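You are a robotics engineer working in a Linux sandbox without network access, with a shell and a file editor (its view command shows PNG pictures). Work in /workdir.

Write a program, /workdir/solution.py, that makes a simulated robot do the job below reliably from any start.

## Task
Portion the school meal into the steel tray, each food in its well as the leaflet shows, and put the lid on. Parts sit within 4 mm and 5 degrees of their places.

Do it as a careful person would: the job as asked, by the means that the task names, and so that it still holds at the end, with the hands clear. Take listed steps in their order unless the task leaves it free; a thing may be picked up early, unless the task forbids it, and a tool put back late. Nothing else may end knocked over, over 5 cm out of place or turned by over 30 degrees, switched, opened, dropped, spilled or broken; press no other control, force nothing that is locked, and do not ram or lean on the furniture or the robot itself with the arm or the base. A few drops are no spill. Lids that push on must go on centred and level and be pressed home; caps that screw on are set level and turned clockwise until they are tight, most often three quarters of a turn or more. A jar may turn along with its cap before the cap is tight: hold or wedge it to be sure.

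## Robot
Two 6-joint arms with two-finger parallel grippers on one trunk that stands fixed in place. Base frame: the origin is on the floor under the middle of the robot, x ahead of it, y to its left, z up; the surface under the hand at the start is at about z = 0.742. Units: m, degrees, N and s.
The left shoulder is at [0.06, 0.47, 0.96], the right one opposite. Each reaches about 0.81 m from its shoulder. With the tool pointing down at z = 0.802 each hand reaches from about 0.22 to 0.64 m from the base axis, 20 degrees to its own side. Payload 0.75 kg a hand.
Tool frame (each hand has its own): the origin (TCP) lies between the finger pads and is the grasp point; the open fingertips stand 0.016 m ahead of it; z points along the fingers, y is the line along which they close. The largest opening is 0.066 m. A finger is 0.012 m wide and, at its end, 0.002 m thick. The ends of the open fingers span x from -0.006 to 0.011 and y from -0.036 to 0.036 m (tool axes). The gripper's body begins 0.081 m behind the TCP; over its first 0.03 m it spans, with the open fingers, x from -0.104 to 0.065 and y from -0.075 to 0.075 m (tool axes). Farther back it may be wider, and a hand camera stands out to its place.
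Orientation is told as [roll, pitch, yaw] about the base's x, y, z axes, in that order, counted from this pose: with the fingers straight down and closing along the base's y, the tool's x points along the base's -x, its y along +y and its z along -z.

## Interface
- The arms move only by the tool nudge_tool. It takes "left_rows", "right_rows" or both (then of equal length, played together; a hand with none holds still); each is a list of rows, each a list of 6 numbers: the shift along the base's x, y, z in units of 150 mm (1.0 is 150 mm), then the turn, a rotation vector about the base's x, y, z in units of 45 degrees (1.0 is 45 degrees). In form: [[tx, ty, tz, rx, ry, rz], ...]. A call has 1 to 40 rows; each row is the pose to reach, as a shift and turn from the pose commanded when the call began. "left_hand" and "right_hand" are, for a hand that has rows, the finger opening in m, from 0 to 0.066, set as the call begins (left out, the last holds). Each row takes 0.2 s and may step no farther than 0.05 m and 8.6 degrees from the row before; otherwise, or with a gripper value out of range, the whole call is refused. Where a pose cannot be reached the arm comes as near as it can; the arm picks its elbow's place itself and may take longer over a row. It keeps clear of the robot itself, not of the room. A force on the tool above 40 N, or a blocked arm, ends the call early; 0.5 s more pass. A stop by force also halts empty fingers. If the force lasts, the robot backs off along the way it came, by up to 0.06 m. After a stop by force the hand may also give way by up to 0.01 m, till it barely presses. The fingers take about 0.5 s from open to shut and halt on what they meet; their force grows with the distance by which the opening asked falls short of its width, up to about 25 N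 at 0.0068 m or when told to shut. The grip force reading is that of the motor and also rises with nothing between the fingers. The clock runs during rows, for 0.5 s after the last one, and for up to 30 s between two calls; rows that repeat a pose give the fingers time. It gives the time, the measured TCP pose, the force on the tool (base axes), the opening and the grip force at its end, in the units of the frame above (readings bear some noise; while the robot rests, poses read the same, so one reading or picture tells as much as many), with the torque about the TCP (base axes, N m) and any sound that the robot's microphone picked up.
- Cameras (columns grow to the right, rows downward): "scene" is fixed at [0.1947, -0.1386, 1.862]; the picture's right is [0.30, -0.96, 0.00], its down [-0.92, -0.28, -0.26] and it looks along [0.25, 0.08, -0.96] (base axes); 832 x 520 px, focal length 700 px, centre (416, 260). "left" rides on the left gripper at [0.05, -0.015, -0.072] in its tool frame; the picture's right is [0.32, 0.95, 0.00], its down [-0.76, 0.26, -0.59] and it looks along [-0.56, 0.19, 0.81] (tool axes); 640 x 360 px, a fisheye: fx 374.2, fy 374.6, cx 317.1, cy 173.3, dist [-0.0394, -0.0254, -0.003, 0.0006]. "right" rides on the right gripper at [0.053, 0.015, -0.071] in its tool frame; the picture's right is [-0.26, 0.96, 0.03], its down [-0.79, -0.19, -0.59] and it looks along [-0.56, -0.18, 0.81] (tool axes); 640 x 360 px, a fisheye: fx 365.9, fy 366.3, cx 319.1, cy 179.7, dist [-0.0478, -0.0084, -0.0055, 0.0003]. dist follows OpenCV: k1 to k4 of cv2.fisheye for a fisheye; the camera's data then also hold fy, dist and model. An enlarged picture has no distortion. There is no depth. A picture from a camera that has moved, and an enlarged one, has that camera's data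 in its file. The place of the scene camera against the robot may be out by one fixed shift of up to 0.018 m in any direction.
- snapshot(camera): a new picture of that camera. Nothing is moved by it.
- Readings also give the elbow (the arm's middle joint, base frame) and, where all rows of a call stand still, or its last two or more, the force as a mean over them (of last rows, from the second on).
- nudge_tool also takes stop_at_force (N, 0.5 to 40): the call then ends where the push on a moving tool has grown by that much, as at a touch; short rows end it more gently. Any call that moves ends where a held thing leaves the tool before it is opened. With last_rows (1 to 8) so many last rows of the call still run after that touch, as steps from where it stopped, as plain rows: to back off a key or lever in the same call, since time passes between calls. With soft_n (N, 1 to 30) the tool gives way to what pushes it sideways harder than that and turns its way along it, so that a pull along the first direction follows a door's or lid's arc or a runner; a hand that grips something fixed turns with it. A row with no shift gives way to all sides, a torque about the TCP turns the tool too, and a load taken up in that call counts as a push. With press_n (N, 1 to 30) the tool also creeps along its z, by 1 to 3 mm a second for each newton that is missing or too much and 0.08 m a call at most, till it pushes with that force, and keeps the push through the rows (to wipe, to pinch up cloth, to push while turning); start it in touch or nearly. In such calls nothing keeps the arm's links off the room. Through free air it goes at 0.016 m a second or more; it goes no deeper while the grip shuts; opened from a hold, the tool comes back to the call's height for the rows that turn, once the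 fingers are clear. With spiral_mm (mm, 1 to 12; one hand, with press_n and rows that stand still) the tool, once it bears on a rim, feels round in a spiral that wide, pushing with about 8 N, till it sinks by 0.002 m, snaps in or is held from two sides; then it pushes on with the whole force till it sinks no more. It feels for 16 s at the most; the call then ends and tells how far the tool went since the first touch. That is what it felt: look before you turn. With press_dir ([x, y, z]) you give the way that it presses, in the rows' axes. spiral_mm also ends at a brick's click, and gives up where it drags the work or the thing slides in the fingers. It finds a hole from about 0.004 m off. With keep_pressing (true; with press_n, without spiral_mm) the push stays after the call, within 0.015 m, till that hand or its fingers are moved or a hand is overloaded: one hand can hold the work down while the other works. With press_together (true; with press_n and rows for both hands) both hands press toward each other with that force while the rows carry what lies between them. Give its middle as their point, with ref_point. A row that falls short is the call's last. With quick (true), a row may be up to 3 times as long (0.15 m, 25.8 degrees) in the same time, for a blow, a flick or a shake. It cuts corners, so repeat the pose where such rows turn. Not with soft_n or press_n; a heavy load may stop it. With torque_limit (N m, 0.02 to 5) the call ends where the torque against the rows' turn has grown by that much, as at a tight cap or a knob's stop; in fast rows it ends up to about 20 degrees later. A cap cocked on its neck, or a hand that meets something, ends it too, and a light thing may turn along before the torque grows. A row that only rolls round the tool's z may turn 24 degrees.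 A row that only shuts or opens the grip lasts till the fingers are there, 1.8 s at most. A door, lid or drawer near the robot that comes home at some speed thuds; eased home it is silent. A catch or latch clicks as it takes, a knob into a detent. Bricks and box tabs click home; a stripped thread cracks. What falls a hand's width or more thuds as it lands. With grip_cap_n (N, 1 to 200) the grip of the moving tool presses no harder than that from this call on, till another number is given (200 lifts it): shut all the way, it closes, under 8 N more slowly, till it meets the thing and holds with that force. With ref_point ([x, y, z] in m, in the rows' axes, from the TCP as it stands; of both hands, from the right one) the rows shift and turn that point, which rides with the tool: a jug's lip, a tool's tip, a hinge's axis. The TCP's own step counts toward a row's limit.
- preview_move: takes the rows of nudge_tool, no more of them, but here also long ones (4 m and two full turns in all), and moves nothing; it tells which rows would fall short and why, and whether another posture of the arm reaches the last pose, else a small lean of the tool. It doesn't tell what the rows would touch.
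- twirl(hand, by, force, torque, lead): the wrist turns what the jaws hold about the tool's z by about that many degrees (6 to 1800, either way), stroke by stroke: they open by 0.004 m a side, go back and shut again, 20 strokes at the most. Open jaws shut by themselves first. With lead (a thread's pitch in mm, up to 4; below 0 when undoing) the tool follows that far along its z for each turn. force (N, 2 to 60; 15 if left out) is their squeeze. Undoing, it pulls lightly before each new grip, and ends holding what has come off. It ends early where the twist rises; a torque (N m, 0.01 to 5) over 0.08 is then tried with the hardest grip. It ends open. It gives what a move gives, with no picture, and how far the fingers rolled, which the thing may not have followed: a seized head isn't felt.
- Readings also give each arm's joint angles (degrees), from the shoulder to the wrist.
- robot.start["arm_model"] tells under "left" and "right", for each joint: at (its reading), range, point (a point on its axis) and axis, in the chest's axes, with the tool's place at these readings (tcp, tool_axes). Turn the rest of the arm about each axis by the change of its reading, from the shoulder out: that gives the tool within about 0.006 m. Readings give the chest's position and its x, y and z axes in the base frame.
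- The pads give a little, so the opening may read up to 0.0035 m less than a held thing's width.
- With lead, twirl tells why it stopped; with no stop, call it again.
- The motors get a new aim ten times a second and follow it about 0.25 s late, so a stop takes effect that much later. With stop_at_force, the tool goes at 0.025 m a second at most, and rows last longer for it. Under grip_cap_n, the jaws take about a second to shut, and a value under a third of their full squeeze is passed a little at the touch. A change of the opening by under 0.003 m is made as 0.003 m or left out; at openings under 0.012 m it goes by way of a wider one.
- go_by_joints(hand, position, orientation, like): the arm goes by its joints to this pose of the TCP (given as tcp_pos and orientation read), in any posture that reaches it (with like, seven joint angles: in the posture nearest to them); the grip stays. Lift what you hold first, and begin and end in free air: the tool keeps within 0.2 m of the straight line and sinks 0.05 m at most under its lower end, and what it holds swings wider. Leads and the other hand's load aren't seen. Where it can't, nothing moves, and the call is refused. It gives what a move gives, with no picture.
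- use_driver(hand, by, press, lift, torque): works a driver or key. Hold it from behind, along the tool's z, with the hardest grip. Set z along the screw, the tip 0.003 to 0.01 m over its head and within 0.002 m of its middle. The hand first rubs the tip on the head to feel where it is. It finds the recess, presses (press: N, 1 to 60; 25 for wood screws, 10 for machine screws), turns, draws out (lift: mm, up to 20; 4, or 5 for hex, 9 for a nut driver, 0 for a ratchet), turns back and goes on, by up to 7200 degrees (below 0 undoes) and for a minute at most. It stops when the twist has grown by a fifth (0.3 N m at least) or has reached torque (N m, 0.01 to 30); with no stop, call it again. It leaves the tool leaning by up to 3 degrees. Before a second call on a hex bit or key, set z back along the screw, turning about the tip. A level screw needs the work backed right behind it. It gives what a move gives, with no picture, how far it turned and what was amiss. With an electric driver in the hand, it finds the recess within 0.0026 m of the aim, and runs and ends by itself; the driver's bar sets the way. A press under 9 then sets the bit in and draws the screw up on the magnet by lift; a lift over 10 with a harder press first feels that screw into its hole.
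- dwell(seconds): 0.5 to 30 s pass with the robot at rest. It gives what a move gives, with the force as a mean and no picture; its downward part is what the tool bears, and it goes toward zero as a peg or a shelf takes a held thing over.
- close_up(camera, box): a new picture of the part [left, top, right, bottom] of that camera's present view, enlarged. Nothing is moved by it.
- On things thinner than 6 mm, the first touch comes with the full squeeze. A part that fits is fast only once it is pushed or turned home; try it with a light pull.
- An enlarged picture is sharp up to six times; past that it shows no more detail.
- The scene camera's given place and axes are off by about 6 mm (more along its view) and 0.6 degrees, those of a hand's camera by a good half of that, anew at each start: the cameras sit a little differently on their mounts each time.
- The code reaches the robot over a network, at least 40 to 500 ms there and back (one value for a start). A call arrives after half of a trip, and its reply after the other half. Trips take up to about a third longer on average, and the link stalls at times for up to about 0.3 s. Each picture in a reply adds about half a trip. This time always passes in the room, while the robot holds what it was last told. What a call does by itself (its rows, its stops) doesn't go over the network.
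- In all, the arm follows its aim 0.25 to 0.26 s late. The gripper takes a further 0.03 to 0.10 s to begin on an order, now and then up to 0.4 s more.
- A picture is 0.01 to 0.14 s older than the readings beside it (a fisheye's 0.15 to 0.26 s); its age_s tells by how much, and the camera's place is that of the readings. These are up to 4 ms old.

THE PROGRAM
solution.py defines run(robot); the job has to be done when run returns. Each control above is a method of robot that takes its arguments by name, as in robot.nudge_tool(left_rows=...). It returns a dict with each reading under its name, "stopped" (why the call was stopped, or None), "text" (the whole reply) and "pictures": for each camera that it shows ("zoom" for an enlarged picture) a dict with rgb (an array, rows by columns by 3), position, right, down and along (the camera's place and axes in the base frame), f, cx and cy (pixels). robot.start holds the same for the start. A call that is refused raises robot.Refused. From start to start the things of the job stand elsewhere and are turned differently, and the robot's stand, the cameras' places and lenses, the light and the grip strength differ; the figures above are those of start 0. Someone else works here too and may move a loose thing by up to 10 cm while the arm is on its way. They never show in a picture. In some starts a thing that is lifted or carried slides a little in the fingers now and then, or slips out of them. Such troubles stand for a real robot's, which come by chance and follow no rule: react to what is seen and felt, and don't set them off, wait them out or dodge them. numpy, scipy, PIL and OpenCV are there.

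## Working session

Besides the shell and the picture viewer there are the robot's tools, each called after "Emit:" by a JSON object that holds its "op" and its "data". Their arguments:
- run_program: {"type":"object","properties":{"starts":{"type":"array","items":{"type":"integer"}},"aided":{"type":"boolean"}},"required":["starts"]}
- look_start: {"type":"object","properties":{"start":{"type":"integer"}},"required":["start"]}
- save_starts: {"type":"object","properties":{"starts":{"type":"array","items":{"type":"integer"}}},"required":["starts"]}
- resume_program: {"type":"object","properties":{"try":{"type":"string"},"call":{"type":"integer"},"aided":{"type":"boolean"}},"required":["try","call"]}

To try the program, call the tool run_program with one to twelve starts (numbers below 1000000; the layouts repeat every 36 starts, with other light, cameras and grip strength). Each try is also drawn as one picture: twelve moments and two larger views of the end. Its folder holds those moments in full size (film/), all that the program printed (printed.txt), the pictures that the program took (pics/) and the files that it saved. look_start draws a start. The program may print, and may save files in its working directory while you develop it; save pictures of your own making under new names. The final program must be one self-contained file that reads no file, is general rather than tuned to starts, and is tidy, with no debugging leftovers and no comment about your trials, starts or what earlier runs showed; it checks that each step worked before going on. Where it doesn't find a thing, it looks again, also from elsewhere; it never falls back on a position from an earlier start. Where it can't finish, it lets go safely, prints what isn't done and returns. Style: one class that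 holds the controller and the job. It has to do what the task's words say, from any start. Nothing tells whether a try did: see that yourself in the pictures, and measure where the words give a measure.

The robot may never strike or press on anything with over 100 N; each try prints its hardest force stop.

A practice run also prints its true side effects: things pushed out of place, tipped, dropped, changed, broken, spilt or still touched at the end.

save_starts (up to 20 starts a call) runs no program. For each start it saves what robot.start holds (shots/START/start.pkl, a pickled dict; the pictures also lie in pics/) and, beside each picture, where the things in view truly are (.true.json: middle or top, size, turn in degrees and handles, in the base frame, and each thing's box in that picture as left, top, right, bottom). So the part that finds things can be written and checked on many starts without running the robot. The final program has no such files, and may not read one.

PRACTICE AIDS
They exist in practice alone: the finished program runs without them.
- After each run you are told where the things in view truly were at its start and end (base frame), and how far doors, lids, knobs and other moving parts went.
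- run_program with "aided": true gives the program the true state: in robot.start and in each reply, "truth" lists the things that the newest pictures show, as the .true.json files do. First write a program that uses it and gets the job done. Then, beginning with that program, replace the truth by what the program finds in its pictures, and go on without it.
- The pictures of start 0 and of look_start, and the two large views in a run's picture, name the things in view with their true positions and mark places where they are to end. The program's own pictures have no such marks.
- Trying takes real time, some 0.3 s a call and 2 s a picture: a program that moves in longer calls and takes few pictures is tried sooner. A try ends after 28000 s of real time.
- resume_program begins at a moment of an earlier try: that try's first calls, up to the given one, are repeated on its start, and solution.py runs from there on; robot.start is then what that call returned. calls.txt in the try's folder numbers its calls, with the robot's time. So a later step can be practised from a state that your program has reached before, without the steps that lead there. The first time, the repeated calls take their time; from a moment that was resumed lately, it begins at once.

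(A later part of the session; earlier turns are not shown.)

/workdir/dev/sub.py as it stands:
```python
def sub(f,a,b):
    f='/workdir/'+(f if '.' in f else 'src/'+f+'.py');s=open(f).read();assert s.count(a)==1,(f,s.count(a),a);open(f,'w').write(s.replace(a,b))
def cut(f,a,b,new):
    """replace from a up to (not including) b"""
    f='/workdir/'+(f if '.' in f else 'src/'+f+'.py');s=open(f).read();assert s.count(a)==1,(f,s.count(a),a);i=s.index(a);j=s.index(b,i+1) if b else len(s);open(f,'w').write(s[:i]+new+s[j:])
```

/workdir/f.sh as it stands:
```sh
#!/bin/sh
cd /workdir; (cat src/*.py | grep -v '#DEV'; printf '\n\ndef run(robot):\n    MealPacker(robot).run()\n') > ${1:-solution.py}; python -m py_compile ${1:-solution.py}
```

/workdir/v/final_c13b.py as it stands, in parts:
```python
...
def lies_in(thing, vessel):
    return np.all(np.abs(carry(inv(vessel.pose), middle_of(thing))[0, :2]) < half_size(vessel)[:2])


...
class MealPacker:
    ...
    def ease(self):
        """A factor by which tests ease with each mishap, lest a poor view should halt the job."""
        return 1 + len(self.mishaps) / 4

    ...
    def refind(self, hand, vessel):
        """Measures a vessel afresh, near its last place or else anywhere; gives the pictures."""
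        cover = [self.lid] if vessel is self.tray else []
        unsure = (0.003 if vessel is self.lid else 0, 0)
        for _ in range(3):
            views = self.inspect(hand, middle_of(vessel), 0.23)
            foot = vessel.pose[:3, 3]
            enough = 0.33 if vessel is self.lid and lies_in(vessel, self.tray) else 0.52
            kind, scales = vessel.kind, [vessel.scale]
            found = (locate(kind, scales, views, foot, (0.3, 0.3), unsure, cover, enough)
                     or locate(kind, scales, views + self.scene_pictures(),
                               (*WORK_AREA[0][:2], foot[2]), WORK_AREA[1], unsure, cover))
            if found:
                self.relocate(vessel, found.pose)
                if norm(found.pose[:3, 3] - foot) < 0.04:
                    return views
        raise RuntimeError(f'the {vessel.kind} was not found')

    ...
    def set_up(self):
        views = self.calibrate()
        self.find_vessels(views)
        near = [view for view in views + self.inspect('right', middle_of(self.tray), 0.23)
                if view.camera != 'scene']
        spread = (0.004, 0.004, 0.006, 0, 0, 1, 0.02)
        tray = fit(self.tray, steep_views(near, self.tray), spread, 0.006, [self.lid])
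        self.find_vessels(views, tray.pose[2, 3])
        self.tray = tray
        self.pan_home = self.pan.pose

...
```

```bash
cd /workdir && grep -n "def thing_at" -A8 src/*.py && cd dev && cat > e_.py <<'E'
from sub import *
sub('h_run', """        self.tray = tray
""", """        self.tray, self.lid.scale = tray, tray.scale
""")
sub('e_job', """            enough = 0.33 if vessel is self.lid and lies_in(vessel, self.tray) else 0.52
""", """            seated = vessel is self.lid and lies_in(vessel, self.tray)
            enough = 0.33 if seated else 0.3 + 0.22 / self.ease()
""")
E
python e_.py && cd .. && ./f.sh && diff solution.py v/final_c13b.py; awk 'length>100' solution.py | wc -l; grep -n "find_vessels" solution.py; cp solution.py v/final_c13c.py; rm -rf v/src_c13c; cp -r src v/src_c13c
```

```text
src/b_things.py:79:def thing_at(kind, pose, scale=1.0):
src/b_things.py-80-    """A thing; its token makes it equal to itself alone."""
src/b_things.py-81-    return SimpleNamespace(token=object(), kind=kind, pose=pose, scale=scale, match=0.0, seen=0.0)
src/b_things.py-82-
src/b_things.py-83-
src/b_things.py-84-def body(thing):
src/b_things.py-85-    """All points of a thing's shape, in the base frame."""
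src/b_things.py-86-    return carry(thing.pose, np.vstack([points for points, _ in SHAPES[thing.kind]]) * thing.scale)
src/b_things.py-87-
1240,1241c1240
<             seated = vessel is self.lid and lies_in(vessel, self.tray)
<             enough = 0.33 if seated else 0.3 + 0.22 / self.ease()
---
>             enough = 0.33 if vessel is self.lid and lies_in(vessel, self.tray) else 0.52
1902c1901
<         self.tray, self.lid.scale = tray, tray.scale
---
>         self.tray = tray
0
1195:    def find_vessels(self, views, table=None):
1896:        self.find_vessels(views)
1901:        self.find_vessels(views, tray.pose[2, 3])
```

```bash
cd /workdir && sed -n '/def find_way/,$p' solution.py | tail -n +20
```

```text
                return None
        if not np.isfinite(way.cost):
            raise RuntimeError(f'no way was found to serve the {MENU[course][0]}')
        return way

    def portion(self):
        """Serves what isn't yet served, and leaves the pan at home and the tray fit for the lid."""
        self.survey()
        for _ in range(3):
            if not self.place_tray():
                break
        for course in range(len(MENU)):
            self.serve(course)
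        for _ in range(3):  # setting one thing right may have stirred another
            self.return_pan()
            if self.lid_cost() > 2 * AWKWARD:
                self.improve(self.tray, self.slide_paths(self.tray, TRAY_TURNS), 0, self.lid_cost)
            self.survey()
            if all([self.serve(course) for course in range(len(MENU))]):
                break

    def return_pan(self):
        for _ in range(3):
            turned = abs(yaw_of(inv(self.pan.pose) @ self.pan_home))
            if misfit(self.pan, self.pan_home) < 5 and turned < 18:
                return
            self.refind('left', self.pan)
            self.slide(self.pan, np.array(between(self.pan.pose, self.pan_home, 8)))
        raise RuntimeError('the pan is not back in its place')

    def pack(self):
        """Fills and covers the tray; the meal is checked anew before each try at the lid."""
        self.refind('right', self.lid)
        if not lies_in(self.lid, self.tray):
            self.portion()
            views = self.refind('right', self.lid)
            self.confirm(self.tray)
            self.refind('right', self.tray)
            way = self.way_under_lid(views)
            self.fetch_lid(way)
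            self.lower_lid(way)

    def withdraw(self):
        """Sets down what is still held, lets go, and takes both hands away from the work."""
        for hand in HANDS:
            held, self.held[hand] = self.held[hand], None
            if held and self.gap(hand) > 0.002:
                points = carry(self.pose(hand), np.r_[body(held), hand_points(self.gap(hand))])
                room = np.min(points[:, 2] - self.charts[MARGINS.index(0)][cells(points)] / 1000)
                self.glide(hand, shift(z=-max(room, 0)) @ self.pose(hand))
            if self.skyline is not None and not self.parked(hand):
                self.set_fingers(hand, max(self.gap(hand) + 0.008, 0.035))
                self.park(hand)
                self.jump(hand, self.parking[hand])

    def persist(self, step, tries):
        """Does a step, beginning it anew after any trouble; tells whether it got done."""
        for _ in range(tries):
            try:
                self.withdraw()
                step()
                return True
            except (RuntimeError, ValueError, IndexError, cv2.error, self.robot.Refused) as trouble:
                print(f'Trouble: {trouble}')
                self.mishaps.append(self.errand)
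        return False

    def run(self):
        ready = self.persist(self.set_up, 3)
        covered = ready and self.persist(self.pack, 15)
        steps = [(f'serving the {kind}', ready and self.served(course))
                 for course, (kind, *_) in enumerate(MENU)]
        steps += [('putting the lid on', covered),
                  ('pressing the lid home', covered and self.persist(self.press_lid, 3)),
                  ('putting the pan back', not ready or self.persist(self.return_pan, 3)),
                  ('clearing the hands', self.persist(self.withdraw, 3))]
        undone = [name for name, done in steps if not done]
        print('Not done: ' + ', '.join(undone) if undone else 'The meal is packed.')


def run(robot):
    MealPacker(robot).run()
```

Emit:
{"op": "run_program", "data": {"starts": [974,972,999,1007,984,991]}}

```text
start 974: the program ran to its end; ended at 2603 s after 964 calls; force stops 0; side effects: none; picture: runs/087_start974/film.png
truly, at the start (base frame, m): school meal tray middle [0.593, -0.12, 0.768], turned -64.0 degrees; rice round middle [0.362, 0.231, 0.769], turned -65.0 degrees; rice round middle [0.351, 0.123, 0.769], turned -179.0 degrees; rice round middle [0.377, 0.051, 0.769], turned -37.0 degrees; tempeh block middle [0.437, 0.239, 0.759], turned -47.0 degrees; tempeh block middle [0.449, 0.168, 0.759], turned 152.0 degrees; fried drumstick middle [0.589, 0.154, 0.765], turned 119.0 degrees; corn cob piece middle [0.492, 0.113, 0.768], turned 27.0 degrees; watermelon piece middle [0.527, 0.262, 0.762], turned 177.0 degrees; school meal tray lid middle [0.741, -0.439, 0.799], turned -24.0 degrees; serving pan middle [0.468, 0.173, 0.758], turned -73.0 degrees
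truly, at the end (base frame, m): school meal tray middle [0.516, -0.168, 0.768], turned 24.0 degrees; rice round middle [0.552, -0.146, 0.767], turned -39.0 degrees; rice round middle [0.515, -0.065, 0.767], turned -111.0 degrees; rice round middle [0.531, -0.106, 0.767], turned -55.0 degrees; tempeh block middle [0.472, -0.186, 0.773], turned -68.0 degrees; tempeh block middle [0.472, -0.188, 0.758], turned -66.0 degrees; fried drumstick middle [0.439, -0.108, 0.764], turned 115.0 degrees; corn cob piece middle [0.507, -0.263, 0.767], turned 9.0 degrees; watermelon piece middle [0.586, -0.223, 0.761], turned 27.0 degrees; school meal tray lid middle [0.516, -0.169, 0.791], turned 24.0 degrees
The meal is packed.

start 972: the program ran to its end; ended at 3147 s after 1284 calls; force stops 0; side effects: none; picture: runs/087_start972/film.png
truly, at the start (base frame, m): school meal tray middle [0.436, -0.109, 0.765], turned -79.0 degrees; rice round middle [0.406, 0.309, 0.765], turned -38.0 degrees; rice round middle [0.41, 0.203, 0.765], turned 122.0 degrees; rice round middle [0.399, 0.138, 0.765], turned -16.0 degrees; tempeh block middle [0.484, 0.287, 0.755], turned 138.0 degrees; tempeh block middle [0.478, 0.216, 0.755], turned -167.0 degrees; fried drumstick middle [0.582, 0.239, 0.762], turned -34.0 degrees; corn cob piece middle [0.483, 0.148, 0.764], turned 17.0 degrees; watermelon piece middle [0.571, 0.16, 0.758], turned -85.0 degrees; school meal tray lid middle [0.431, -0.378, 0.797], turned 15.0 degrees; serving pan middle [0.49, 0.214, 0.754], turned -95.0 degrees
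truly, at the end (base frame, m): school meal tray middle [0.378, -0.076, 0.765], turned -88.0 degrees; rice round middle [0.384, -0.12, 0.764], turned -153.0 degrees; rice round middle [0.479, -0.117, 0.764], turned -118.0 degrees; rice round middle [0.43, -0.118, 0.764], turned -34.0 degrees; tempeh block middle [0.376, -0.024, 0.754], turned 1.0 degrees; tempeh block middle [0.377, -0.027, 0.77], turned 1.0 degrees; fried drumstick middle [0.467, -0.025, 0.761], turned 3.0 degrees; corn cob piece middle [0.291, -0.03, 0.763], turned 13.0 degrees; school meal tray lid middle [0.378, -0.077, 0.789], turned 92.0 degrees
The meal is packed.

start 999: the program ran to its end; ended at 1902 s after 721 calls; force stops 0; side effects: none; picture: runs/087_start999/film.png
truly, at the start (base frame, m): school meal tray middle [0.529, -0.293, 0.768], turned 138.0 degrees; rice round middle [0.416, 0.17, 0.767], turned -166.0 degrees; rice round middle [0.399, 0.114, 0.767], turned 76.0 degrees; rice round middle [0.415, 0.025, 0.767], turned -172.0 degrees; tempeh block middle [0.489, 0.212, 0.757], turned -161.0 degrees; tempeh block middle [0.482, 0.129, 0.757], turned 134.0 degrees; fried drumstick middle [0.59, 0.098, 0.764], turned 105.0 degrees; corn cob piece middle [0.532, 0.064, 0.766], turned -62.0 degrees; watermelon piece middle [0.573, 0.207, 0.761], turned -99.0 degrees; school meal tray lid middle [0.559, -0.555, 0.8], turned -13.0 degrees; serving pan middle [0.508, 0.128, 0.755], turned -78.0 degrees
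truly, at the end (base frame, m): school meal tray middle [0.436, -0.271, 0.768], turned 140.0 degrees; rice round middle [0.401, -0.246, 0.767], turned -175.0 degrees; rice round middle [0.34, -0.318, 0.767], turned -100.0 degrees; rice round middle [0.37, -0.283, 0.767], turned -139.0 degrees; tempeh block middle [0.473, -0.304, 0.773], turned 49.0 degrees; tempeh block middle [0.475, -0.305, 0.757], turned 48.0 degrees; fried drumstick middle [0.417, -0.371, 0.764], turned -128.0 degrees; corn cob piece middle [0.53, -0.235, 0.766], turned 59.0 degrees; watermelon piece middle [0.456, -0.18, 0.76], turned 141.0 degrees; school meal tray lid middle [0.434, -0.27, 0.792], turned -40.0 degrees
The meal is packed.

start 1007: the program ran to its end; ended at 2474 s after 864 calls; force stops 0; side effects: none; picture: runs/087_start1007/film.png
truly, at the start (base frame, m): school meal tray middle [0.477, -0.246, 0.76], turned -5.0 degrees; rice round middle [0.43, 0.182, 0.761], turned -158.0 degrees; rice round middle [0.421, 0.077, 0.761], turned 138.0 degrees; rice round middle [0.427, 0.004, 0.761], turned 66.0 degrees; tempeh block middle [0.484, 0.19, 0.751], turned -84.0 degrees; tempeh block middle [0.501, 0.12, 0.751], turned -7.0 degrees; fried drumstick middle [0.59, 0.041, 0.757], turned 109.0 degrees; corn cob piece middle [0.511, 0.039, 0.76], turned -77.0 degrees; watermelon piece middle [0.605, 0.167, 0.754], turned -164.0 degrees; school meal tray lid middle [0.416, -0.62, 0.792], turned 32.0 degrees; serving pan middle [0.509, 0.106, 0.75], turned -90.0 degrees
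truly, at the end (base frame, m): school meal tray middle [0.42, -0.196, 0.76], turned -5.0 degrees; rice round middle [0.47, -0.103, 0.76], turned 46.0 degrees; rice round middle [0.461, -0.195, 0.76], turned -30.0 degrees; rice round middle [0.467, -0.148, 0.76], turned 56.0 degrees; tempeh block middle [0.372, -0.191, 0.766], turned -95.0 degrees; tempeh block middle [0.372, -0.191, 0.75], turned -94.0 degrees; fried drumstick middle [0.38, -0.106, 0.756], turned 86.0 degrees; corn cob piece middle [0.364, -0.276, 0.759], turned -104.0 degrees; watermelon piece middle [0.455, -0.279, 0.753], turned -4.0 degrees; school meal tray lid middle [0.418, -0.195, 0.784], turned 176.0 degrees; lid stand middle [0.416, -0.62, 0.765], turned -92.0 degrees
Trouble: the tray is no longer where it was
The meal is packed.

start 984: the program ran to its end; ended at 1993 s after 789 calls; force stops 0; side effects: none; picture: runs/087_start984/film.png
truly, at the start (base frame, m): school meal tray middle [0.512, -0.253, 0.754], turned 101.0 degrees; rice round middle [0.411, 0.126, 0.754], turned -6.0 degrees; rice round middle [0.413, 0.064, 0.754], turned -170.0 degrees; rice round middle [0.42, -0.026, 0.754], turned -96.0 degrees; tempeh block middle [0.497, 0.139, 0.744], turned -8.0 degrees; tempeh block middle [0.511, 0.066, 0.744], turned -76.0 degrees; fried drumstick middle [0.58, 0.113, 0.751], turned 20.0 degrees; corn cob piece middle [0.523, -0.019, 0.753], turned -149.0 degrees; watermelon piece middle [0.593, 0.031, 0.747], turned -52.0 degrees; school meal tray lid middle [0.438, -0.574, 0.788], turned -88.0 degrees; serving pan middle [0.518, 0.066, 0.742], turned -85.0 degrees
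truly, at the end (base frame, m): school meal tray middle [0.515, -0.246, 0.754], turned 101.0 degrees; rice round middle [0.405, -0.223, 0.754], turned -46.0 degrees; rice round middle [0.501, -0.203, 0.754], turned 124.0 degrees; rice round middle [0.454, -0.214, 0.754], turned -110.0 degrees; tempeh block middle [0.523, -0.297, 0.743], turned 10.0 degrees; tempeh block middle [0.525, -0.295, 0.76], turned -170.0 degrees; fried drumstick middle [0.435, -0.313, 0.75], turned -168.0 degrees; corn cob piece middle [0.613, -0.278, 0.753], turned -70.0 degrees; watermelon piece middle [0.59, -0.187, 0.747], turned 103.0 degrees; school meal tray lid middle [0.515, -0.246, 0.779], turned -79.0 degrees; lid stand middle [0.448, -0.587, 0.759], turned -115.0 degrees
The meal is packed.

start 991: the program ran to its end; ended at 1892 s after 736 calls; force stops 0; side effects: none; picture: runs/087_start991/film.png
truly, at the start (base frame, m): school meal tray middle [0.541, -0.209, 0.769], turned -47.0 degrees; rice round middle [0.328, 0.229, 0.769], turned -174.0 degrees; rice round middle [0.336, 0.134, 0.769], turned -119.0 degrees; rice round middle [0.375, 0.032, 0.769], turned -111.0 degrees; tempeh block middle [0.428, 0.264, 0.759], turned -126.0 degrees; tempeh block middle [0.448, 0.179, 0.759], turned 22.0 degrees; fried drumstick middle [0.511, 0.24, 0.766], turned 80.0 degrees; corn cob piece middle [0.452, 0.098, 0.768], turned 92.0 degrees; watermelon piece middle [0.555, 0.164, 0.762], turned -43.0 degrees; school meal tray lid middle [0.53, -0.501, 0.801], turned 96.0 degrees; serving pan middle [0.453, 0.163, 0.758], turned -72.0 degrees
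truly, at the end (base frame, m): school meal tray middle [0.543, -0.215, 0.769], turned -48.0 degrees; rice round middle [0.576, -0.242, 0.768], turned 150.0 degrees; rice round middle [0.644, -0.18, 0.768], turned -120.0 degrees; rice round middle [0.61, -0.211, 0.768], turned -127.0 degrees; tempeh block middle [0.511, -0.178, 0.775], turned 41.0 degrees; tempeh block middle [0.511, -0.176, 0.758], turned -139.0 degrees; fried drumstick middle [0.577, -0.12, 0.765], turned 44.0 degrees; corn cob piece middle [0.449, -0.235, 0.767], turned 26.0 degrees; watermelon piece middle [0.511, -0.299, 0.762], turned -47.0 degrees; school meal tray lid middle [0.542, -0.215, 0.793], turned 132.0 degrees
The meal is packed.
```

```bash
cd /workdir/dev && cat >> ends.txt <<'E'
974 516 -168 24; r 552 -146; r 515 -65; r 531 -106; t 472 -186 -68; t 472 -188 -66; d 439 -108 115; c 507 -263; m 586 -223 27; l 516 -169 24
972 378 -76 -88; r 384 -120; r 479 -117; r 430 -118; t 376 -24 1; t 377 -27 1; d 467 -25 3; c 291 -30; l 378 -77 92
999 436 -271 140; r 401 -246; r 340 -318; r 370 -283; t 473 -304 49; t 475 -305 48; d 417 -371 -128; c 530 -235; m 456 -180 141; l 434 -270 -40
1007 420 -196 -5; r 470 -103; r 461 -195; r 467 -148; t 372 -191 -95; t 372 -191 -94; d 380 -106 86; c 364 -276; m 455 -279 -4; l 418 -195 176
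984 515 -246 101; r 405 -223; r 501 -203; r 454 -214; t 523 -297 10; t 525 -295 -170; d 435 -313 -168; c 613 -278; m 590 -187 103; l 515 -246 -79
991 543 -215 -48; r 576 -242; r 644 -180; r 610 -211; t 511 -178 41; t 511 -176 -139; d 577 -120 44; c 449 -235; m 511 -299 -47; l 542 -215 132
E
python score.py - < ends.txt | tail -11 | head -6
```

```text
974 sc0.961 r1.5 r0.2 r2.1 t1.0/2 t1.1/0 d1.9/1 c0.9 m1.8/3 l1.0/0
972 sc1.004 r1.6 r2.2 r1.8 t2.5/1 t0.7/1 d2.8/1 c0.9 l1.0/0 t[-0.7  2.4] d[ 2.6 -0.9]
999 sc1.007 r1.3 r1.3 r0.4 t1.0/1 t1.9/2 d0.9/2 c1.8 m1.7/1 l2.2/0 l[ 0.5 -2.2]
1007 sc0.986 r0.2 r1.0 r1.3 t0.6/0 t0.6/1 d0.5/1 c0.1 m1.0/1 l2.2/1 l[0.8 2.1]
984 sc1.039 r1.7 r1.1 r1.0 t1.4/1 t1.7/1 d0.1/1 c1.5 m1.0/2 l0.0/0
991 sc0.989 r1.9 r1.4 r1.4 t0.5/1 t2.3/1 d2.0/2 c1.9 m0.3/1 l1.0/0 t[1.8 1.4]
```

Emit:
{"op": "run_program", "data": {"starts": [1011,1022,1033,1038,1049,1073]}}

```text
start 1011: the program ran to its end; ended at 2372 s after 943 calls; force stops 0; side effects: none; picture: runs/088_start1011/film.png
truly, at the start (base frame, m): school meal tray middle [0.589, -0.205, 0.766], turned 8.0 degrees; rice round middle [0.346, 0.169, 0.767], turned -84.0 degrees; rice round middle [0.353, 0.057, 0.767], turned -65.0 degrees; rice round middle [0.462, 0.016, 0.767], turned 8.0 degrees; tempeh block middle [0.454, 0.156, 0.757], turned -166.0 degrees; tempeh block middle [0.436, 0.089, 0.757], turned -114.0 degrees; fried drumstick middle [0.55, 0.166, 0.763], turned 114.0 degrees; corn cob piece middle [0.368, -0.023, 0.766], turned 179.0 degrees; watermelon piece middle [0.538, 0.027, 0.76], turned 112.0 degrees; school meal tray lid middle [0.535, -0.544, 0.798], turned 113.0 degrees; serving pan middle [0.447, 0.084, 0.756], turned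 -82.0 degrees; serving glove box middle [0.783, 0.236, 0.774], turned -129.0 degrees
truly, at the end (base frame, m): school meal tray middle [0.54, -0.219, 0.766], turned 8.0 degrees; rice round middle [0.569, -0.12, 0.766], turned -81.0 degrees; rice round middle [0.574, -0.165, 0.766], turned -100.0 degrees; rice round middle [0.582, -0.209, 0.766], turned 39.0 degrees; tempeh block middle [0.493, -0.227, 0.756], turned 97.0 degrees; tempeh block middle [0.494, -0.224, 0.772], turned 98.0 degrees; fried drumstick middle [0.484, -0.142, 0.762], turned 98.0 degrees; corn cob piece middle [0.505, -0.308, 0.765], turned 7.0 degrees; watermelon piece middle [0.591, -0.291, 0.759], turned 9.0 degrees; school meal tray lid middle [0.54, -0.22, 0.79], turned -172.0 degrees
Trouble: the tray is no longer where it was
The meal is packed.

start 1022: the program ran to its end; ended at 2013 s after 818 calls; force stops 0; side effects: none; picture: runs/088_start1022/film.png
truly, at the start (base frame, m): school meal tray middle [0.675, -0.159, 0.761], turned -113.0 degrees; rice round middle [0.3, 0.173, 0.761], turned -146.0 degrees; rice round middle [0.367, 0.084, 0.761], turned -120.0 degrees; rice round middle [0.401, 0.007, 0.761], turned -169.0 degrees; tempeh block middle [0.386, 0.229, 0.751], turned 66.0 degrees; tempeh block middle [0.448, 0.139, 0.751], turned -36.0 degrees; fried drumstick middle [0.494, 0.261, 0.758], turned 161.0 degrees; corn cob piece middle [0.467, 0.068, 0.76], turned 175.0 degrees; watermelon piece middle [0.56, 0.138, 0.755], turned 32.0 degrees; school meal tray lid middle [0.753, -0.369, 0.794], turned -38.0 degrees; serving pan middle [0.428, 0.145, 0.75], turned -56.0 degrees
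truly, at the end (base frame, m): school meal tray middle [0.531, -0.204, 0.761], turned 22.0 degrees; rice round middle [0.534, -0.097, 0.761], turned 98.0 degrees; rice round middle [0.567, -0.184, 0.761], turned -84.0 degrees; rice round middle [0.553, -0.141, 0.761], turned 178.0 degrees; tempeh block middle [0.484, -0.22, 0.767], turned -69.0 degrees; tempeh block middle [0.483, -0.221, 0.75], turned 110.0 degrees; fried drumstick middle [0.453, -0.14, 0.757], turned 113.0 degrees; corn cob piece middle [0.515, -0.302, 0.76], turned 36.0 degrees; watermelon piece middle [0.599, -0.265, 0.754], turned 21.0 degrees; school meal tray lid middle [0.531, -0.204, 0.786], turned 21.0 degrees
The meal is packed.

start 1033: the program ran to its end; ended at 1732 s after 636 calls; force stops 0; side effects: none; picture: runs/088_start1033/film.png
truly, at the start (base frame, m): school meal tray middle [0.371, -0.255, 0.771], turned 144.0 degrees; rice round middle [0.383, 0.153, 0.771], turned 67.0 degrees; rice round middle [0.363, 0.083, 0.771], turned -66.0 degrees; rice round middle [0.359, 0.02, 0.771], turned -50.0 degrees; tempeh block middle [0.487, 0.157, 0.761], turned -53.0 degrees; tempeh block middle [0.439, 0.073, 0.761], turned 157.0 degrees; fried drumstick middle [0.553, -0.024, 0.768], turned 164.0 degrees; corn cob piece middle [0.43, -0.001, 0.77], turned -148.0 degrees; watermelon piece middle [0.574, 0.119, 0.765], turned -114.0 degrees; school meal tray lid middle [0.312, -0.535, 0.803], turned 168.0 degrees; serving pan middle [0.463, 0.068, 0.76], turned -103.0 degrees; leaflet middle [0.706, -0.244, 0.88], turned -100.0 degrees
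truly, at the end (base frame, m): school meal tray middle [0.369, -0.246, 0.771], turned 171.0 degrees; rice round middle [0.314, -0.337, 0.77], turned 63.0 degrees; rice round middle [0.328, -0.244, 0.77], turned -74.0 degrees; rice round middle [0.321, -0.291, 0.77], turned -68.0 degrees; tempeh block middle [0.419, -0.255, 0.76], turned 80.0 degrees; tempeh block middle [0.416, -0.255, 0.777], turned -100.0 degrees; corn cob piece middle [0.431, -0.17, 0.77], turned -41.0 degrees; watermelon piece middle [0.342, -0.161, 0.764], turned 172.0 degrees; school meal tray lid middle [0.369, -0.247, 0.795], turned 171.0 degrees; lid stand middle [0.307, -0.55, 0.775], turned -93.0 degrees
The meal is packed.

start 1038: the program ran to its end; ended at 1903 s after 680 calls; force stops 0; side effects: none; picture: runs/088_start1038/film.png
truly, at the start (base frame, m): school meal tray middle [0.327, -0.286, 0.762], turned -16.0 degrees; rice round middle [0.398, 0.142, 0.762], turned 140.0 degrees; rice round middle [0.374, 0.089, 0.762], turned 121.0 degrees; rice round middle [0.357, 0.021, 0.762], turned -165.0 degrees; tempeh block middle [0.458, 0.129, 0.752], turned 39.0 degrees; tempeh block middle [0.475, 0.041, 0.752], turned -90.0 degrees; fried drumstick middle [0.541, 0.054, 0.758], turned 31.0 degrees; corn cob piece middle [0.432, -0.026, 0.761], turned -76.0 degrees; watermelon piece middle [0.511, -0.025, 0.755], turned 40.0 degrees; school meal tray lid middle [0.332, -0.579, 0.794], turned -92.0 degrees; serving pan middle [0.459, 0.055, 0.75], turned -107.0 degrees
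truly, at the end (base frame, m): school meal tray middle [0.387, -0.263, 0.762], turned -58.0 degrees; rice round middle [0.492, -0.248, 0.761], turned 102.0 degrees; rice round middle [0.413, -0.297, 0.761], turned -130.0 degrees; rice round middle [0.453, -0.271, 0.761], turned 173.0 degrees; tempeh block middle [0.36, -0.223, 0.767], turned -148.0 degrees; tempeh block middle [0.36, -0.222, 0.751], turned -147.0 degrees; fried drumstick middle [0.435, -0.176, 0.758], turned 34.0 degrees; corn cob piece middle [0.289, -0.269, 0.76], turned -140.0 degrees; watermelon piece middle [0.34, -0.342, 0.754], turned -57.0 degrees; school meal tray lid middle [0.385, -0.266, 0.786], turned -58.0 degrees; lid stand middle [0.341, -0.59, 0.766], turned -91.0 degrees
Trouble: the tray is no longer where it was
The meal is packed.

start 1049: the program ran to its end; ended at 4458 s after 1392 calls; force stops 1, the hardest at 51 N; side effects: none; picture: runs/088_start1049/film.png
truly, at the start (base frame, m): school meal tray middle [0.375, -0.368, 0.771], turned -145.0 degrees; rice round middle [0.406, 0.073, 0.771], turned -120.0 degrees; rice round middle [0.369, 0.021, 0.771], turned 148.0 degrees; rice round middle [0.333, -0.069, 0.771], turned 22.0 degrees; tempeh block middle [0.489, 0.043, 0.761], turned -53.0 degrees; tempeh block middle [0.463, -0.037, 0.761], turned -170.0 degrees; fried drumstick middle [0.604, -0.023, 0.767], turned 74.0 degrees; corn cob piece middle [0.427, -0.112, 0.77], turned 130.0 degrees; watermelon piece middle [0.545, -0.095, 0.764], turned 78.0 degrees; school meal tray lid middle [0.318, -0.631, 0.805], turned -2.0 degrees; serving pan middle [0.476, -0.028, 0.759], turned -107.0 degrees; leaflet middle [0.733, -0.393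, 0.886], turned -94.0 degrees
truly, at the end (base frame, m): school meal tray middle [0.4, -0.334, 0.771], turned -105.0 degrees; rice round middle [0.486, -0.402, 0.771], turned 169.0 degrees; rice round middle [0.44, -0.389, 0.771], turned 131.0 degrees; rice round middle [0.393, -0.376, 0.771], turned -37.0 degrees; tempeh block middle [0.414, -0.284, 0.777], turned 165.0 degrees; tempeh block middle [0.413, -0.285, 0.76], turned -17.0 degrees; fried drumstick middle [0.501, -0.31, 0.767], turned -15.0 degrees; corn cob piece middle [0.328, -0.261, 0.77], turned -153.0 degrees; watermelon piece middle [0.308, -0.353, 0.764], turned -104.0 degrees; school meal tray lid middle [0.318, -0.631, 0.805], turned -2.0 degrees
Trouble: the corn does not lie as it was put
Trouble: the corn was not found
Trouble: the corn was not found
Trouble: the corn is not between the fingers
Trouble: the corn is not between the fingers
Trouble: stopped in row 5 (right hand): the force on the tool passed its limit at 51 N (the readings are from after the stop); the commanded pose is now the measured one
Trouble: no way was found to serve the corn
Trouble: the corn is no longer where it was
Trouble: the corn was not found
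Trouble: the corn is not between the fingers
Trouble: the corn is not between the fingers
Trouble: the corn was not found
Trouble: the corn is no longer where it was
Trouble: no way was found to serve the corn
Trouble: the corn was not found
Not done: serving the corn, serving the melon, putting the lid on, pressing the lid home

start 1073: the program ran to its end; ended at 2246 s after 825 calls; force stops 0; side effects: none; picture: runs/088_start1073/film.png
truly, at the start (base frame, m): school meal tray middle [0.575, -0.215, 0.767], turned 80.0 degrees; rice round middle [0.418, 0.26, 0.767], turned -102.0 degrees; rice round middle [0.431, 0.192, 0.767], turned -155.0 degrees; rice round middle [0.454, 0.08, 0.767], turned -135.0 degrees; tempeh block middle [0.505, 0.284, 0.757], turned -8.0 degrees; tempeh block middle [0.526, 0.179, 0.757], turned 41.0 degrees; fried drumstick middle [0.622, 0.274, 0.763], turned 118.0 degrees; corn cob piece middle [0.527, 0.103, 0.766], turned -179.0 degrees; watermelon piece middle [0.628, 0.135, 0.76], turned 104.0 degrees; school meal tray lid middle [0.609, -0.426, 0.799], turned -102.0 degrees; serving pan middle [0.531, 0.185, 0.756], turned -82.0 degrees
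truly, at the end (base frame, m): school meal tray middle [0.477, -0.181, 0.767], turned 90.0 degrees; rice round middle [0.472, -0.138, 0.766], turned 168.0 degrees; rice round middle [0.381, -0.138, 0.766], turned -34.0 degrees; rice round middle [0.426, -0.14, 0.766], turned -103.0 degrees; tempeh block middle [0.476, -0.229, 0.772], turned 179.0 degrees; tempeh block middle [0.477, -0.23, 0.756], turned -1.0 degrees; fried drumstick middle [0.39, -0.228, 0.763], turned -178.0 degrees; watermelon piece middle [0.557, -0.14, 0.759], turned 90.0 degrees; school meal tray lid middle [0.475, -0.182, 0.791], turned -90.0 degrees
The meal is packed.
```

```bash
cd /workdir && cmp solution.py v/final_c13c.py && echo same; cd dev && grep -c '^1011 ' ends.txt; grep -q '^1011 ' ends.txt || cat >> ends.txt <<'E'
1011 540 -219 8; r 569 -120; r 574 -165; r 582 -209; t 493 -227 97; t 494 -224 98; d 484 -142 98; c 505 -308; m 591 -291 9; l 540 -220 -172
1022 531 -204 22; r 534 -97; r 567 -184; r 553 -141; t 484 -220 -69; t 483 -221 110; d 453 -140 113; c 515 -302; m 599 -265 21; l 531 -204 21
1033 369 -246 171; r 314 -337; r 328 -244; r 321 -291; t 419 -255 80; t 416 -255 -100; c 431 -170; m 342 -161 172; l 369 -247 171
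1038 387 -263 -58; r 492 -248; r 413 -297; r 453 -271; t 360 -223 -148; t 360 -222 -147; d 435 -176 34; c 289 -269; m 340 -342 -57; l 385 -266 -58
1049 400 -334 -105; r 486 -402; r 440 -389; r 393 -376; t 414 -284 165; t 413 -285 -17; d 501 -310 -15; c 328 -261; m 308 -353 -104
1073 477 -181 90; r 472 -138; r 381 -138; r 426 -140; t 476 -229 179; t 477 -230 -1; d 390 -228 -178; m 557 -140 90; l 475 -182 -90
E
python score.py - < ends.txt | tail -11 | head -6; cd ..; ls runs/088_start1049 runs/088_start1049/film; ls runs/088_start1049/pics | wc -l; sed -n 1,5p runs/088_start1049/calls.txt; ls runs/088_start1049/pics | tail -4
```

```text
same
0
1011 sc0.961 r1.8 r1.0 r2.2 t1.9/1 t1.7/0 d2.0/0 c0.9 m0.8/1 l1.0/0 r[-0.4 -2.2]
1022 sc1.011 r1.1 r2.0 r2.3 t2.3/1 t1.9/2 d0.8/1 c2.5 m2.0/1 l0.0/1 r[-2.  -1.2] t[ 2.3 -0.4] c[1.8 1.6]
1033 sc0.986 r2.4 r1.0 r1.8 t2.1/1 t1.4/1 c0.7 m1.2/1 l1.0/0 r[1.7 1.7]
1038 sc1.000 r1.3 r0.6 r0.7 t2.5/0 t1.7/1 d1.0/2 c2.6 m1.0/1 l3.6/0 t[-2.2 -1.3] c[-0.5 -2.6] l[-3.3 -1.5]
1049 sc1.035 r1.1 r1.2 r1.6 t0.7/0 t0.8/2 d1.1/0 c0.8 m1.0/1
1073 sc0.986 r1.3 r1.5 r0.8 t1.0/1 t0.5/1 d1.0/2 m0.4/0 l2.2/0 l[2. 1.]
runs/088_start1049:
calls.txt
film
film.png
pics
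printed.txt
solution.py

runs/088_start1049/film:
00_0s.png
01_60s.png
02_220s.png
03_405s.png
04_636s.png
05_977s.png
06_1511s.png
07_1862s.png
08_2304s.png
09_2878s.png
10_3938s.png
11_4458s.png
1158
1 0.9 s go_by_joints
2 5.7 s nudge_tool
3 6.7 s go_by_joints
4 10.1 s nudge_tool
5 10.3 s close_up
994_zoom.json
994_zoom.png
998_zoom.json
998_zoom.png
```

View /workdir/runs/088_start1049/film.png

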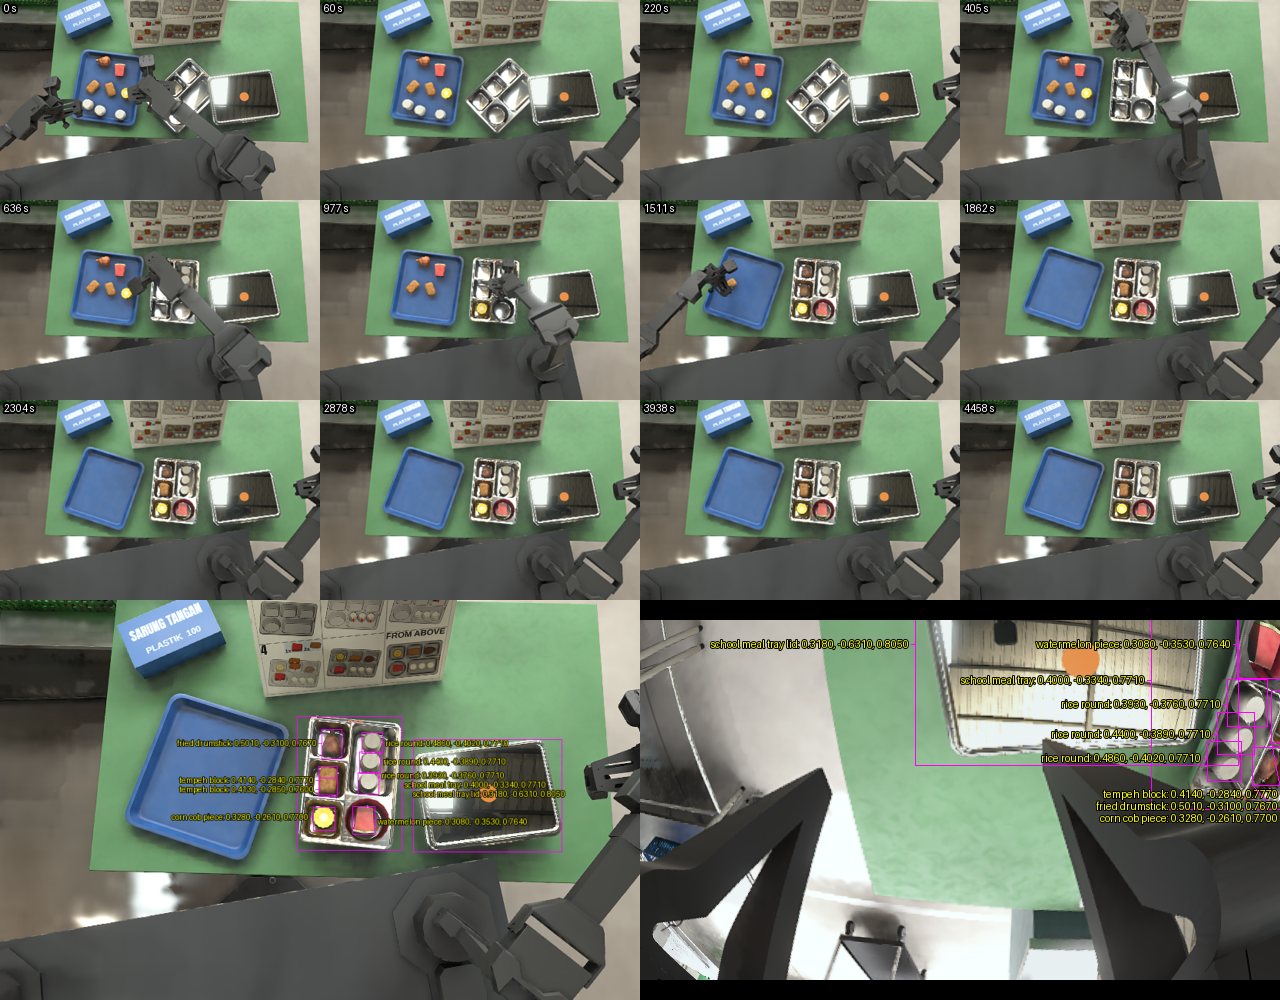

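```bash
cd /workdir && grep -v '#DEV' src/e_job.py | sed -n '66,$p'
```

```text
        raise RuntimeError(f'the {vessel.kind} was not found')

    def measure(self, food, views, reach=0.006, spread=(0.003, 0.003, 0.0007, 0, 0, 4, 0)):
        """A food as these pictures show it, near its last known pose."""
        def in_front(other, eye):
            nearer = norm(middle_of(other) - eye) < norm(middle_of(food) - eye)
            return nearer and distance(other, food) > 0.03
        views = [without(view, [f for f in self.foods if in_front(f, view.pose[:3, 3])])
                 for view in views]
        turns = PERIOD[food.kind] > 15 or fallen(food)
        seen = fit(food, views, np.multiply(spread, [1, 1, 1, 1, 1, turns, 1]), reach)
        return seen

    def recognised(self, food):
        faint = food.kind == 'rice' and lies_in(food, self.tray)
        return food.match > (FAINT if faint else RECOGNISED)

    def check_served(self, hand, foods):
        """Measures the tray and these foods in it, and forgets those that aren't there.

        What doesn't lie as expected is looked at from a second side as well."""
        doubtful, posture = [(food, []) for food in foods if not self.covered(food)], None
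        while doubtful:
            first = posture is None
            view = self.overlook(hand, middle_of(self.tray), 0.2, 0.33, posture)
            posture, tray = view.joints, self.confirm(self.tray, [view], slack=0.003)
            if first:
                self.relocate(self.tray, shift(z=self.tray.pose[2, 3] - tray[2, 3]) @ tray)
            pending, doubtful = doubtful, []
            for food, views in pending:
                views.append(self.look(hand, middle_of(food), 0.08))
                views[-1].pose = self.tray.pose @ inv(tray) @ views[-1].pose
                seen = self.measure(food, views, spread=(0.003, 0.003, 0, 0, 0, 4, 0))
                there = self.recognised(seen) and seen.seen > 0.5 and off_colour(seen, views) < 42
                if first and not (there and misfit(seen, food.pose) < 0.55):
                    doubtful.append((food, views))
                elif there:
                    food.pose = seen.pose
                else:
                    self.foods.remove(food)

    def covered(self, food):
        return any(distance(other, food) < 0.05 and body(other)[:, 2].min() > middle_of(food)[2]
                   for other in self.foods)

    def missing(self):
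        kinds = Counter(kind for kind, *_ in MENU) - Counter(food.kind for food in self.foods)
        return list(kinds.elements())

    def find_in_pan(self):
        """Finds the pan and its food afresh. If someone has moved the pan, its home moves along."""
        self.foods = [food for food in self.foods if not lies_in(food, self.pan)]
        before, views = self.pan.pose, self.refind('left', self.pan)
        if norm((self.pan.pose - before)[:3, 3]) > 0.03:
            self.pan_home = self.pan.pose @ inv(before) @ self.pan_home
        found = find_foods(self.missing(), self.tray.scale, views,
                           self.pan.pose[:3, 3] + [0, 0, PAN_FLOOR], (0.19, 0.19))
        usual = np.median([food.match for food in found] + [0.9, 0.9])
        upright = RECOGNISED + (min(0.78 * usual, 0.7) - RECOGNISED) / self.ease()
        self.foods += [food for food in found if lies_in(food, self.pan) and food.match > upright]
        self.find_strays()

    def find_strays(self):
        self.chart()
        for kind in self.missing():
            self.foods.append(self.find_stray(kind))
            self.chart()

    def find_stray(self, kind):
        """Looks all over the table for a food that has fallen or been moved, however it lies."""
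        table = self.tray.pose[2, 3]
        views = [without(view, self.foods + [self.lid]) for view in self.scene_pictures()]
        spots = patches(kind, views, (*WORK_AREA[0][:2], table + 0.035), WORK_AREA[1])
        spots = spots[(self.table_top & (self.ground == self.ground.min()))[cells(spots)] > 0]
        heights = np.arange(-0.02, 0.03, 0.008)
        for spot in spots[:7]:
            hand = min(HANDS, key=lambda hand: norm(spot - SHOULDER[hand]))
            views = [without(view, self.foods) for view in self.inspect(hand, spot, 0.09, 0.13)]
            for point in patches(kind, views, spot, (0.04, 0.04), heights)[:2]:
                food = tumbled(kind, self.tray.scale, views, point, table)
                if food.match > 0.66 and food.seen > 1.5 and off_colour(food, views) < 35:
                    return food
        raise RuntimeError(f'the {kind} was not found')

    def survey(self):
        """Finds the tray, the pan and all the food afresh."""
        served = [food for food in self.foods if lies_in(food, self.tray)]
        self.foods = list(served)
        self.refind('right', self.tray)
        self.find_in_pan()
        self.check_served('right', served)
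        self.find_strays()

    # ----------------------------------------------------------------------- planning the food

    def place_of(self, course):
        _, x, y, z = MENU[course]
        foot = np.array([x, y, z]) / 1000 + [0, 0, WELL_FLOOR]
        return self.tray.pose @ shift(*foot * self.tray.scale)

    def effort(self, hand, poses, openings, flipped=False):
        """The cost of each hand pose, by the arm's posture and by nearness to things on the map."""
        joints = self.joints_for(hand, poses, flipped)
        wrists = wrist_of(inv(self.arm_errors(hand)[1]) @ poses)
        cost = stretch(hand, wrists) + np.abs(joints[..., 5]) / 200
        able = np.isfinite(cost) & in_range(joints) & (np.abs(joints[..., 4]) > 10)
        openings = np.broadcast_to(openings, able.shape)
        cost[able] += crowding(self.charts, poses[able], openings[able])
        return np.where(able, cost + self.wariness(hand, joints), np.inf)

    def transfers(self, hand, food, start, ends):
        """The best way to take a food from a pose to each of several others."""
        grips, widths, cost = food_grips(food)
        openings = widths + 0.005
        taking = cost[:, None] + self.effort(hand, start @ grips, openings)
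        rows = np.argsort(taking.min(1))[:70]
        putting = self.effort(hand, np.array(ends)[:, None, None] @ grips[rows], openings[rows])
        ways = []
        for end, costs in zip(ends, putting + taking[rows].min(1)[:, None]):
            row, last = np.unravel_index(costs.argmin(), costs.shape)
            grip = grips[rows[row], taking[rows[row]].argmin()]
            ways.append(SimpleNamespace(hand=hand, food=food, cost=costs.min(), grip=grip,
                                        width=widths[rows[row], 0],
                                        goal=end @ grips[rows[row], last] @ inv(grip)))
        return ways

    def free_places(self, food):
        """Poses on the pan's floor where a food has room."""
        x, y, yaw = grid(*[np.arange(-0.14, 0.14, 0.007)] * 2, np.arange(0, PERIOD[food.kind], 15))
        poses = self.pan.pose @ level(x, y, PAN_FLOOR, yaw)
        points = carry(inv(food.pose), body(food)).astype(np.float32)
        loop = cv2.convexHull(points[:, :2].copy(), returnPoints=False).ravel()
        edge = carry(poses, 1.1 * points[loop])
        return poses[np.all(np.abs(self.charts[-2][cells(edge)] - 1000 * poses[0, 2, 3]) < 1.5, 1)]

    def plan_move(self, food, place):
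        """The next transfer that brings a food to its place: directly, or to a spot in the pan
        from which the right hand can fetch it."""
        self.chart(food)
        ways = [self.transfers(hand, food, food.pose, [place])[0] for hand in HANDS]
        free = self.free_places(food)
        left, right = (norm(free[:, :2, 3] - SHOULDER[hand][:2], axis=1) for hand in HANDS)
        for hand, remote in zip(HANDS, (np.maximum(left - 0.03, right), np.abs(right - 0.56))):
            if cheapest(ways).cost > (12 if hand == 'left' else AWKWARD):
                handiest = np.argsort(remote)[:40 * PERIOD[food.kind] // 15]
                stops = free[handiest[::max(PERIOD[food.kind] // 51, 1)]]
                for way, onward in zip(self.transfers(hand, food, food.pose, stops),
                                       self.transfers('right', food, place, stops)):
                    way.cost = (0.5 if hand == 'left' else 1) * way.cost + onward.cost + 12
                    ways.append(way)
        return cheapest(ways)

    def plan_room(self, wanted, place):
        """The transfer that best clears another food out of the way of one of those wanted."""
        foods, ways = self.foods, []
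        for other in [food for food in foods if lies_in(food, self.pan)]:
            self.foods = [food for food in foods if food is not other]
            then = cheapest([self.plan_move(food, place) for food in wanted if food is not other])
            self.foods = foods
            if np.isfinite(then.cost):
                self.chart(other)
                ends = self.free_places(other)
                room = np.min([norm((ends - pose)[:, :3, 3], axis=1) for pose in
                               [then.goal, other.pose] + [food.pose for food in foods]], 0)
                roomiest = ends[np.argsort(-room)[:400:5]]
                for way in self.transfers('left', other, other.pose, roomiest):
                    way.cost = 0.3 * way.cost + then.cost + 15
                    ways.append(way)
        return cheapest(ways)

    def plan_turning(self, food, place):
        """The transfer that lays a fallen food in the pan so that it can then be set upright."""
        self.chart(food)
        start, free = food.pose, self.free_places(food)
        lying = shift(*-middle_of(food)[:2], -body(food)[:, 2].min()) @ start
        remote = norm(free[:, :3, 3] - SHOULDER['left'], axis=1)
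        spots = free[np.argsort(remote)[::len(free) // 5 + 1]]
        ends = (spots[:, None] @ turn('z', np.arange(0, 360, 60)) @ lying).reshape(-1, 4, 4)
        ways = [cheapest(pair)
                for pair in zip(*[self.transfers(hand, food, start, ends) for hand in HANDS])]
        for way in ways:
            food.pose = way.goal
            way.cost += self.plan_move(food, place).cost if np.isfinite(way.cost) else 0
        food.pose = start
        return cheapest(ways)

    # ------------------------------------------------------------------------ moving the food

    def gripped(self, hand, reach, spread):
        """Sees how the held food lies in the hand; tells whether it is there."""
        held = self.held[hand]
        view = self.look(hand, carry(self.pose(hand), middle_of(held))[0], 0.07)
        expected = thing_at(held.kind, view.hand_pose @ held.pose, held.scale)
        seen = self.measure(expected, [view], reach, spread)
        if seen.match > RECOGNISED:
            held.pose = inv(view.hand_pose) @ seen.pose
        return seen.match > RECOGNISED

    def pick(self, way):
        hand, food = way.hand, way.food
        self.chart()
        self.park(OTHER[hand])
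        self.travel(hand, food.pose @ way.grip, opening=WIDE)
        self.foods.remove(food)
        seen = self.measure(food, [self.look(hand, middle_of(food), 0.07)], 0.008)
        if not self.recognised(seen):
            raise RuntimeError(f'the {food.kind} is no longer where it was')
        food.pose = seen.pose
        self.chart()
        grip = food.pose @ way.grip
        openings = np.minimum(way.width + np.array([0.014, 0.011, 0.008, 0.005]), WIDE)
        costs = crowding(self.charts, np.array([grip] * 4), openings)
        costs = np.minimum(costs, [400, 300, 200, 100])
        across = food.pose[:3, :2] @ way.grip[:2, 1]
        opening = openings[np.argmin(costs + [0, 3, 9, 25])]
        above = shift(*-0.04 * across[2] * across[:2], self.pose(hand)[2, 3] - grip[2, 3] - 0.012)
        self.settle(hand, above @ grip, 0.0015, opening=opening)
        for lower in (0.0003, 0.001, 0.0015):  # too high a grip would slip off a round flank
            if self.gap(hand) < opening - 0.003:
                self.set_fingers(hand, opening)
            self.settle(hand, shift(z=-lower) @ grip)
            self.set_fingers(hand, 0, hold=7, grip_cap_n=GENTLE)
            if self.pose(hand)[2, 3] < grip[2, 3] + 0.0018:
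                break
        if abs(self.gap(hand) - way.width) > 0.01:
            raise RuntimeError(f'the {food.kind} is not between the fingers')
        held = self.held[hand] = thing_at(food.kind, inv(self.pose(hand)) @ food.pose, food.scale)
        held.pose = shift(y=-middle_of(held)[1]) @ held.pose
        self.gripped(hand, 0.004, (0.001, 0.001, 0.0003, 0, 0, 2, 0))

    def check_hold(self, hand):
        """Sees if the food has slid in the hand; if not, its distance from the camera stands."""
        held, spread = self.held[hand], np.array([1, 1, 1, 700, 700, 1200, 0]) / 3
        before = middle_of(held)
        if self.gap(hand) < EMPTY or not any(self.gripped(hand, reach, reach * spread)
                                             for reach in (0.006, 0.02)):
            raise RuntimeError(f'the {held.kind} has slipped')
        slip, sight = middle_of(held) - before, before - self.camera_on_hand(hand)[:3, 3]
        away = sight * (slip @ sight) / (sight @ sight)
        if norm(slip - away) < 0.0015:
            held.pose = shift(*-away) @ held.pose

    def carry_over(self, hand, goal):
        """Brings the held food over its goal; gives the goal, which moves with a nudged tray."""
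        held = self.held[hand]
        self.travel(hand, goal @ inv(held.pose))
        vessel = self.tray if lies_in(thing_at(held.kind, goal), self.tray) else self.pan
        views = [self.look('scene', middle_of(vessel), 0.21), self.picture(hand)]
        pose = self.confirm(vessel, views,
                            [thing_at(held.kind, self.pose(hand) @ held.pose, held.scale)])
        pose[2, 3] = vessel.pose[2, 3]
        moved = pose @ inv(vessel.pose) @ goal
        if vessel is self.pan or norm((moved - goal)[:3, 3]) < 0.0015:
            return goal
        self.relocate(vessel, pose)
        return moved

    def set_down(self, hand, goal):
        """Lowers the held food onto its goal and leaves it there."""
        held = self.held[hand]
        pose = shift(z=0.001) @ goal @ inv(held.pose)
        self.settle(hand, shift(z=self.pose(hand)[2, 3] - pose[2, 3] - 0.012) @ pose, 0.0015)
        self.settle(hand, shift(z=0.01) @ pose, 0.0012)
        self.settle(hand, pose, 0.0008)
        self.held[hand] = None
        for wider in (0.0032, 0.0038):
            self.set_fingers(hand, self.gap(hand) + wider, hold=2)
        self.foods.append(thing_at(held.kind, goal, held.scale))
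        self.chart()
        self.glide(hand, shift(z=0.055) @ pose)
        self.set_fingers(hand, WIDE)

    def transfer(self, way):
        """Moves a food as planned and sees how it lies; on trouble, it goes back where it was."""
        hand = way.hand
        self.pick(way)
        try:
            goal = self.carry_over(hand, way.goal)
            self.check_hold(hand)
            self.set_down(hand, goal)
        except RuntimeError:
            self.reading = self.robot.dwell(seconds=1)
            if self.held[hand] and abs(self.gap(hand) - way.width) < 0.01:
                self.travel(hand, way.food.pose @ inv(self.held[hand].pose))
                self.set_down(hand, way.food.pose)
            raise
        food = self.foods[-1]
        if lies_in(food, self.tray):
            self.check_served(hand, [f for f in self.foods if distance(f, food) < 0.06])
        else:
            seen = self.measure(food, [self.look(hand, middle_of(food), 0.08)])
            food.pose = seen.pose
            if not self.recognised(seen):
                self.foods.remove(food)
        if self.missing():
            raise RuntimeError(f'the {self.missing()[0]} does not lie as it was put')
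```

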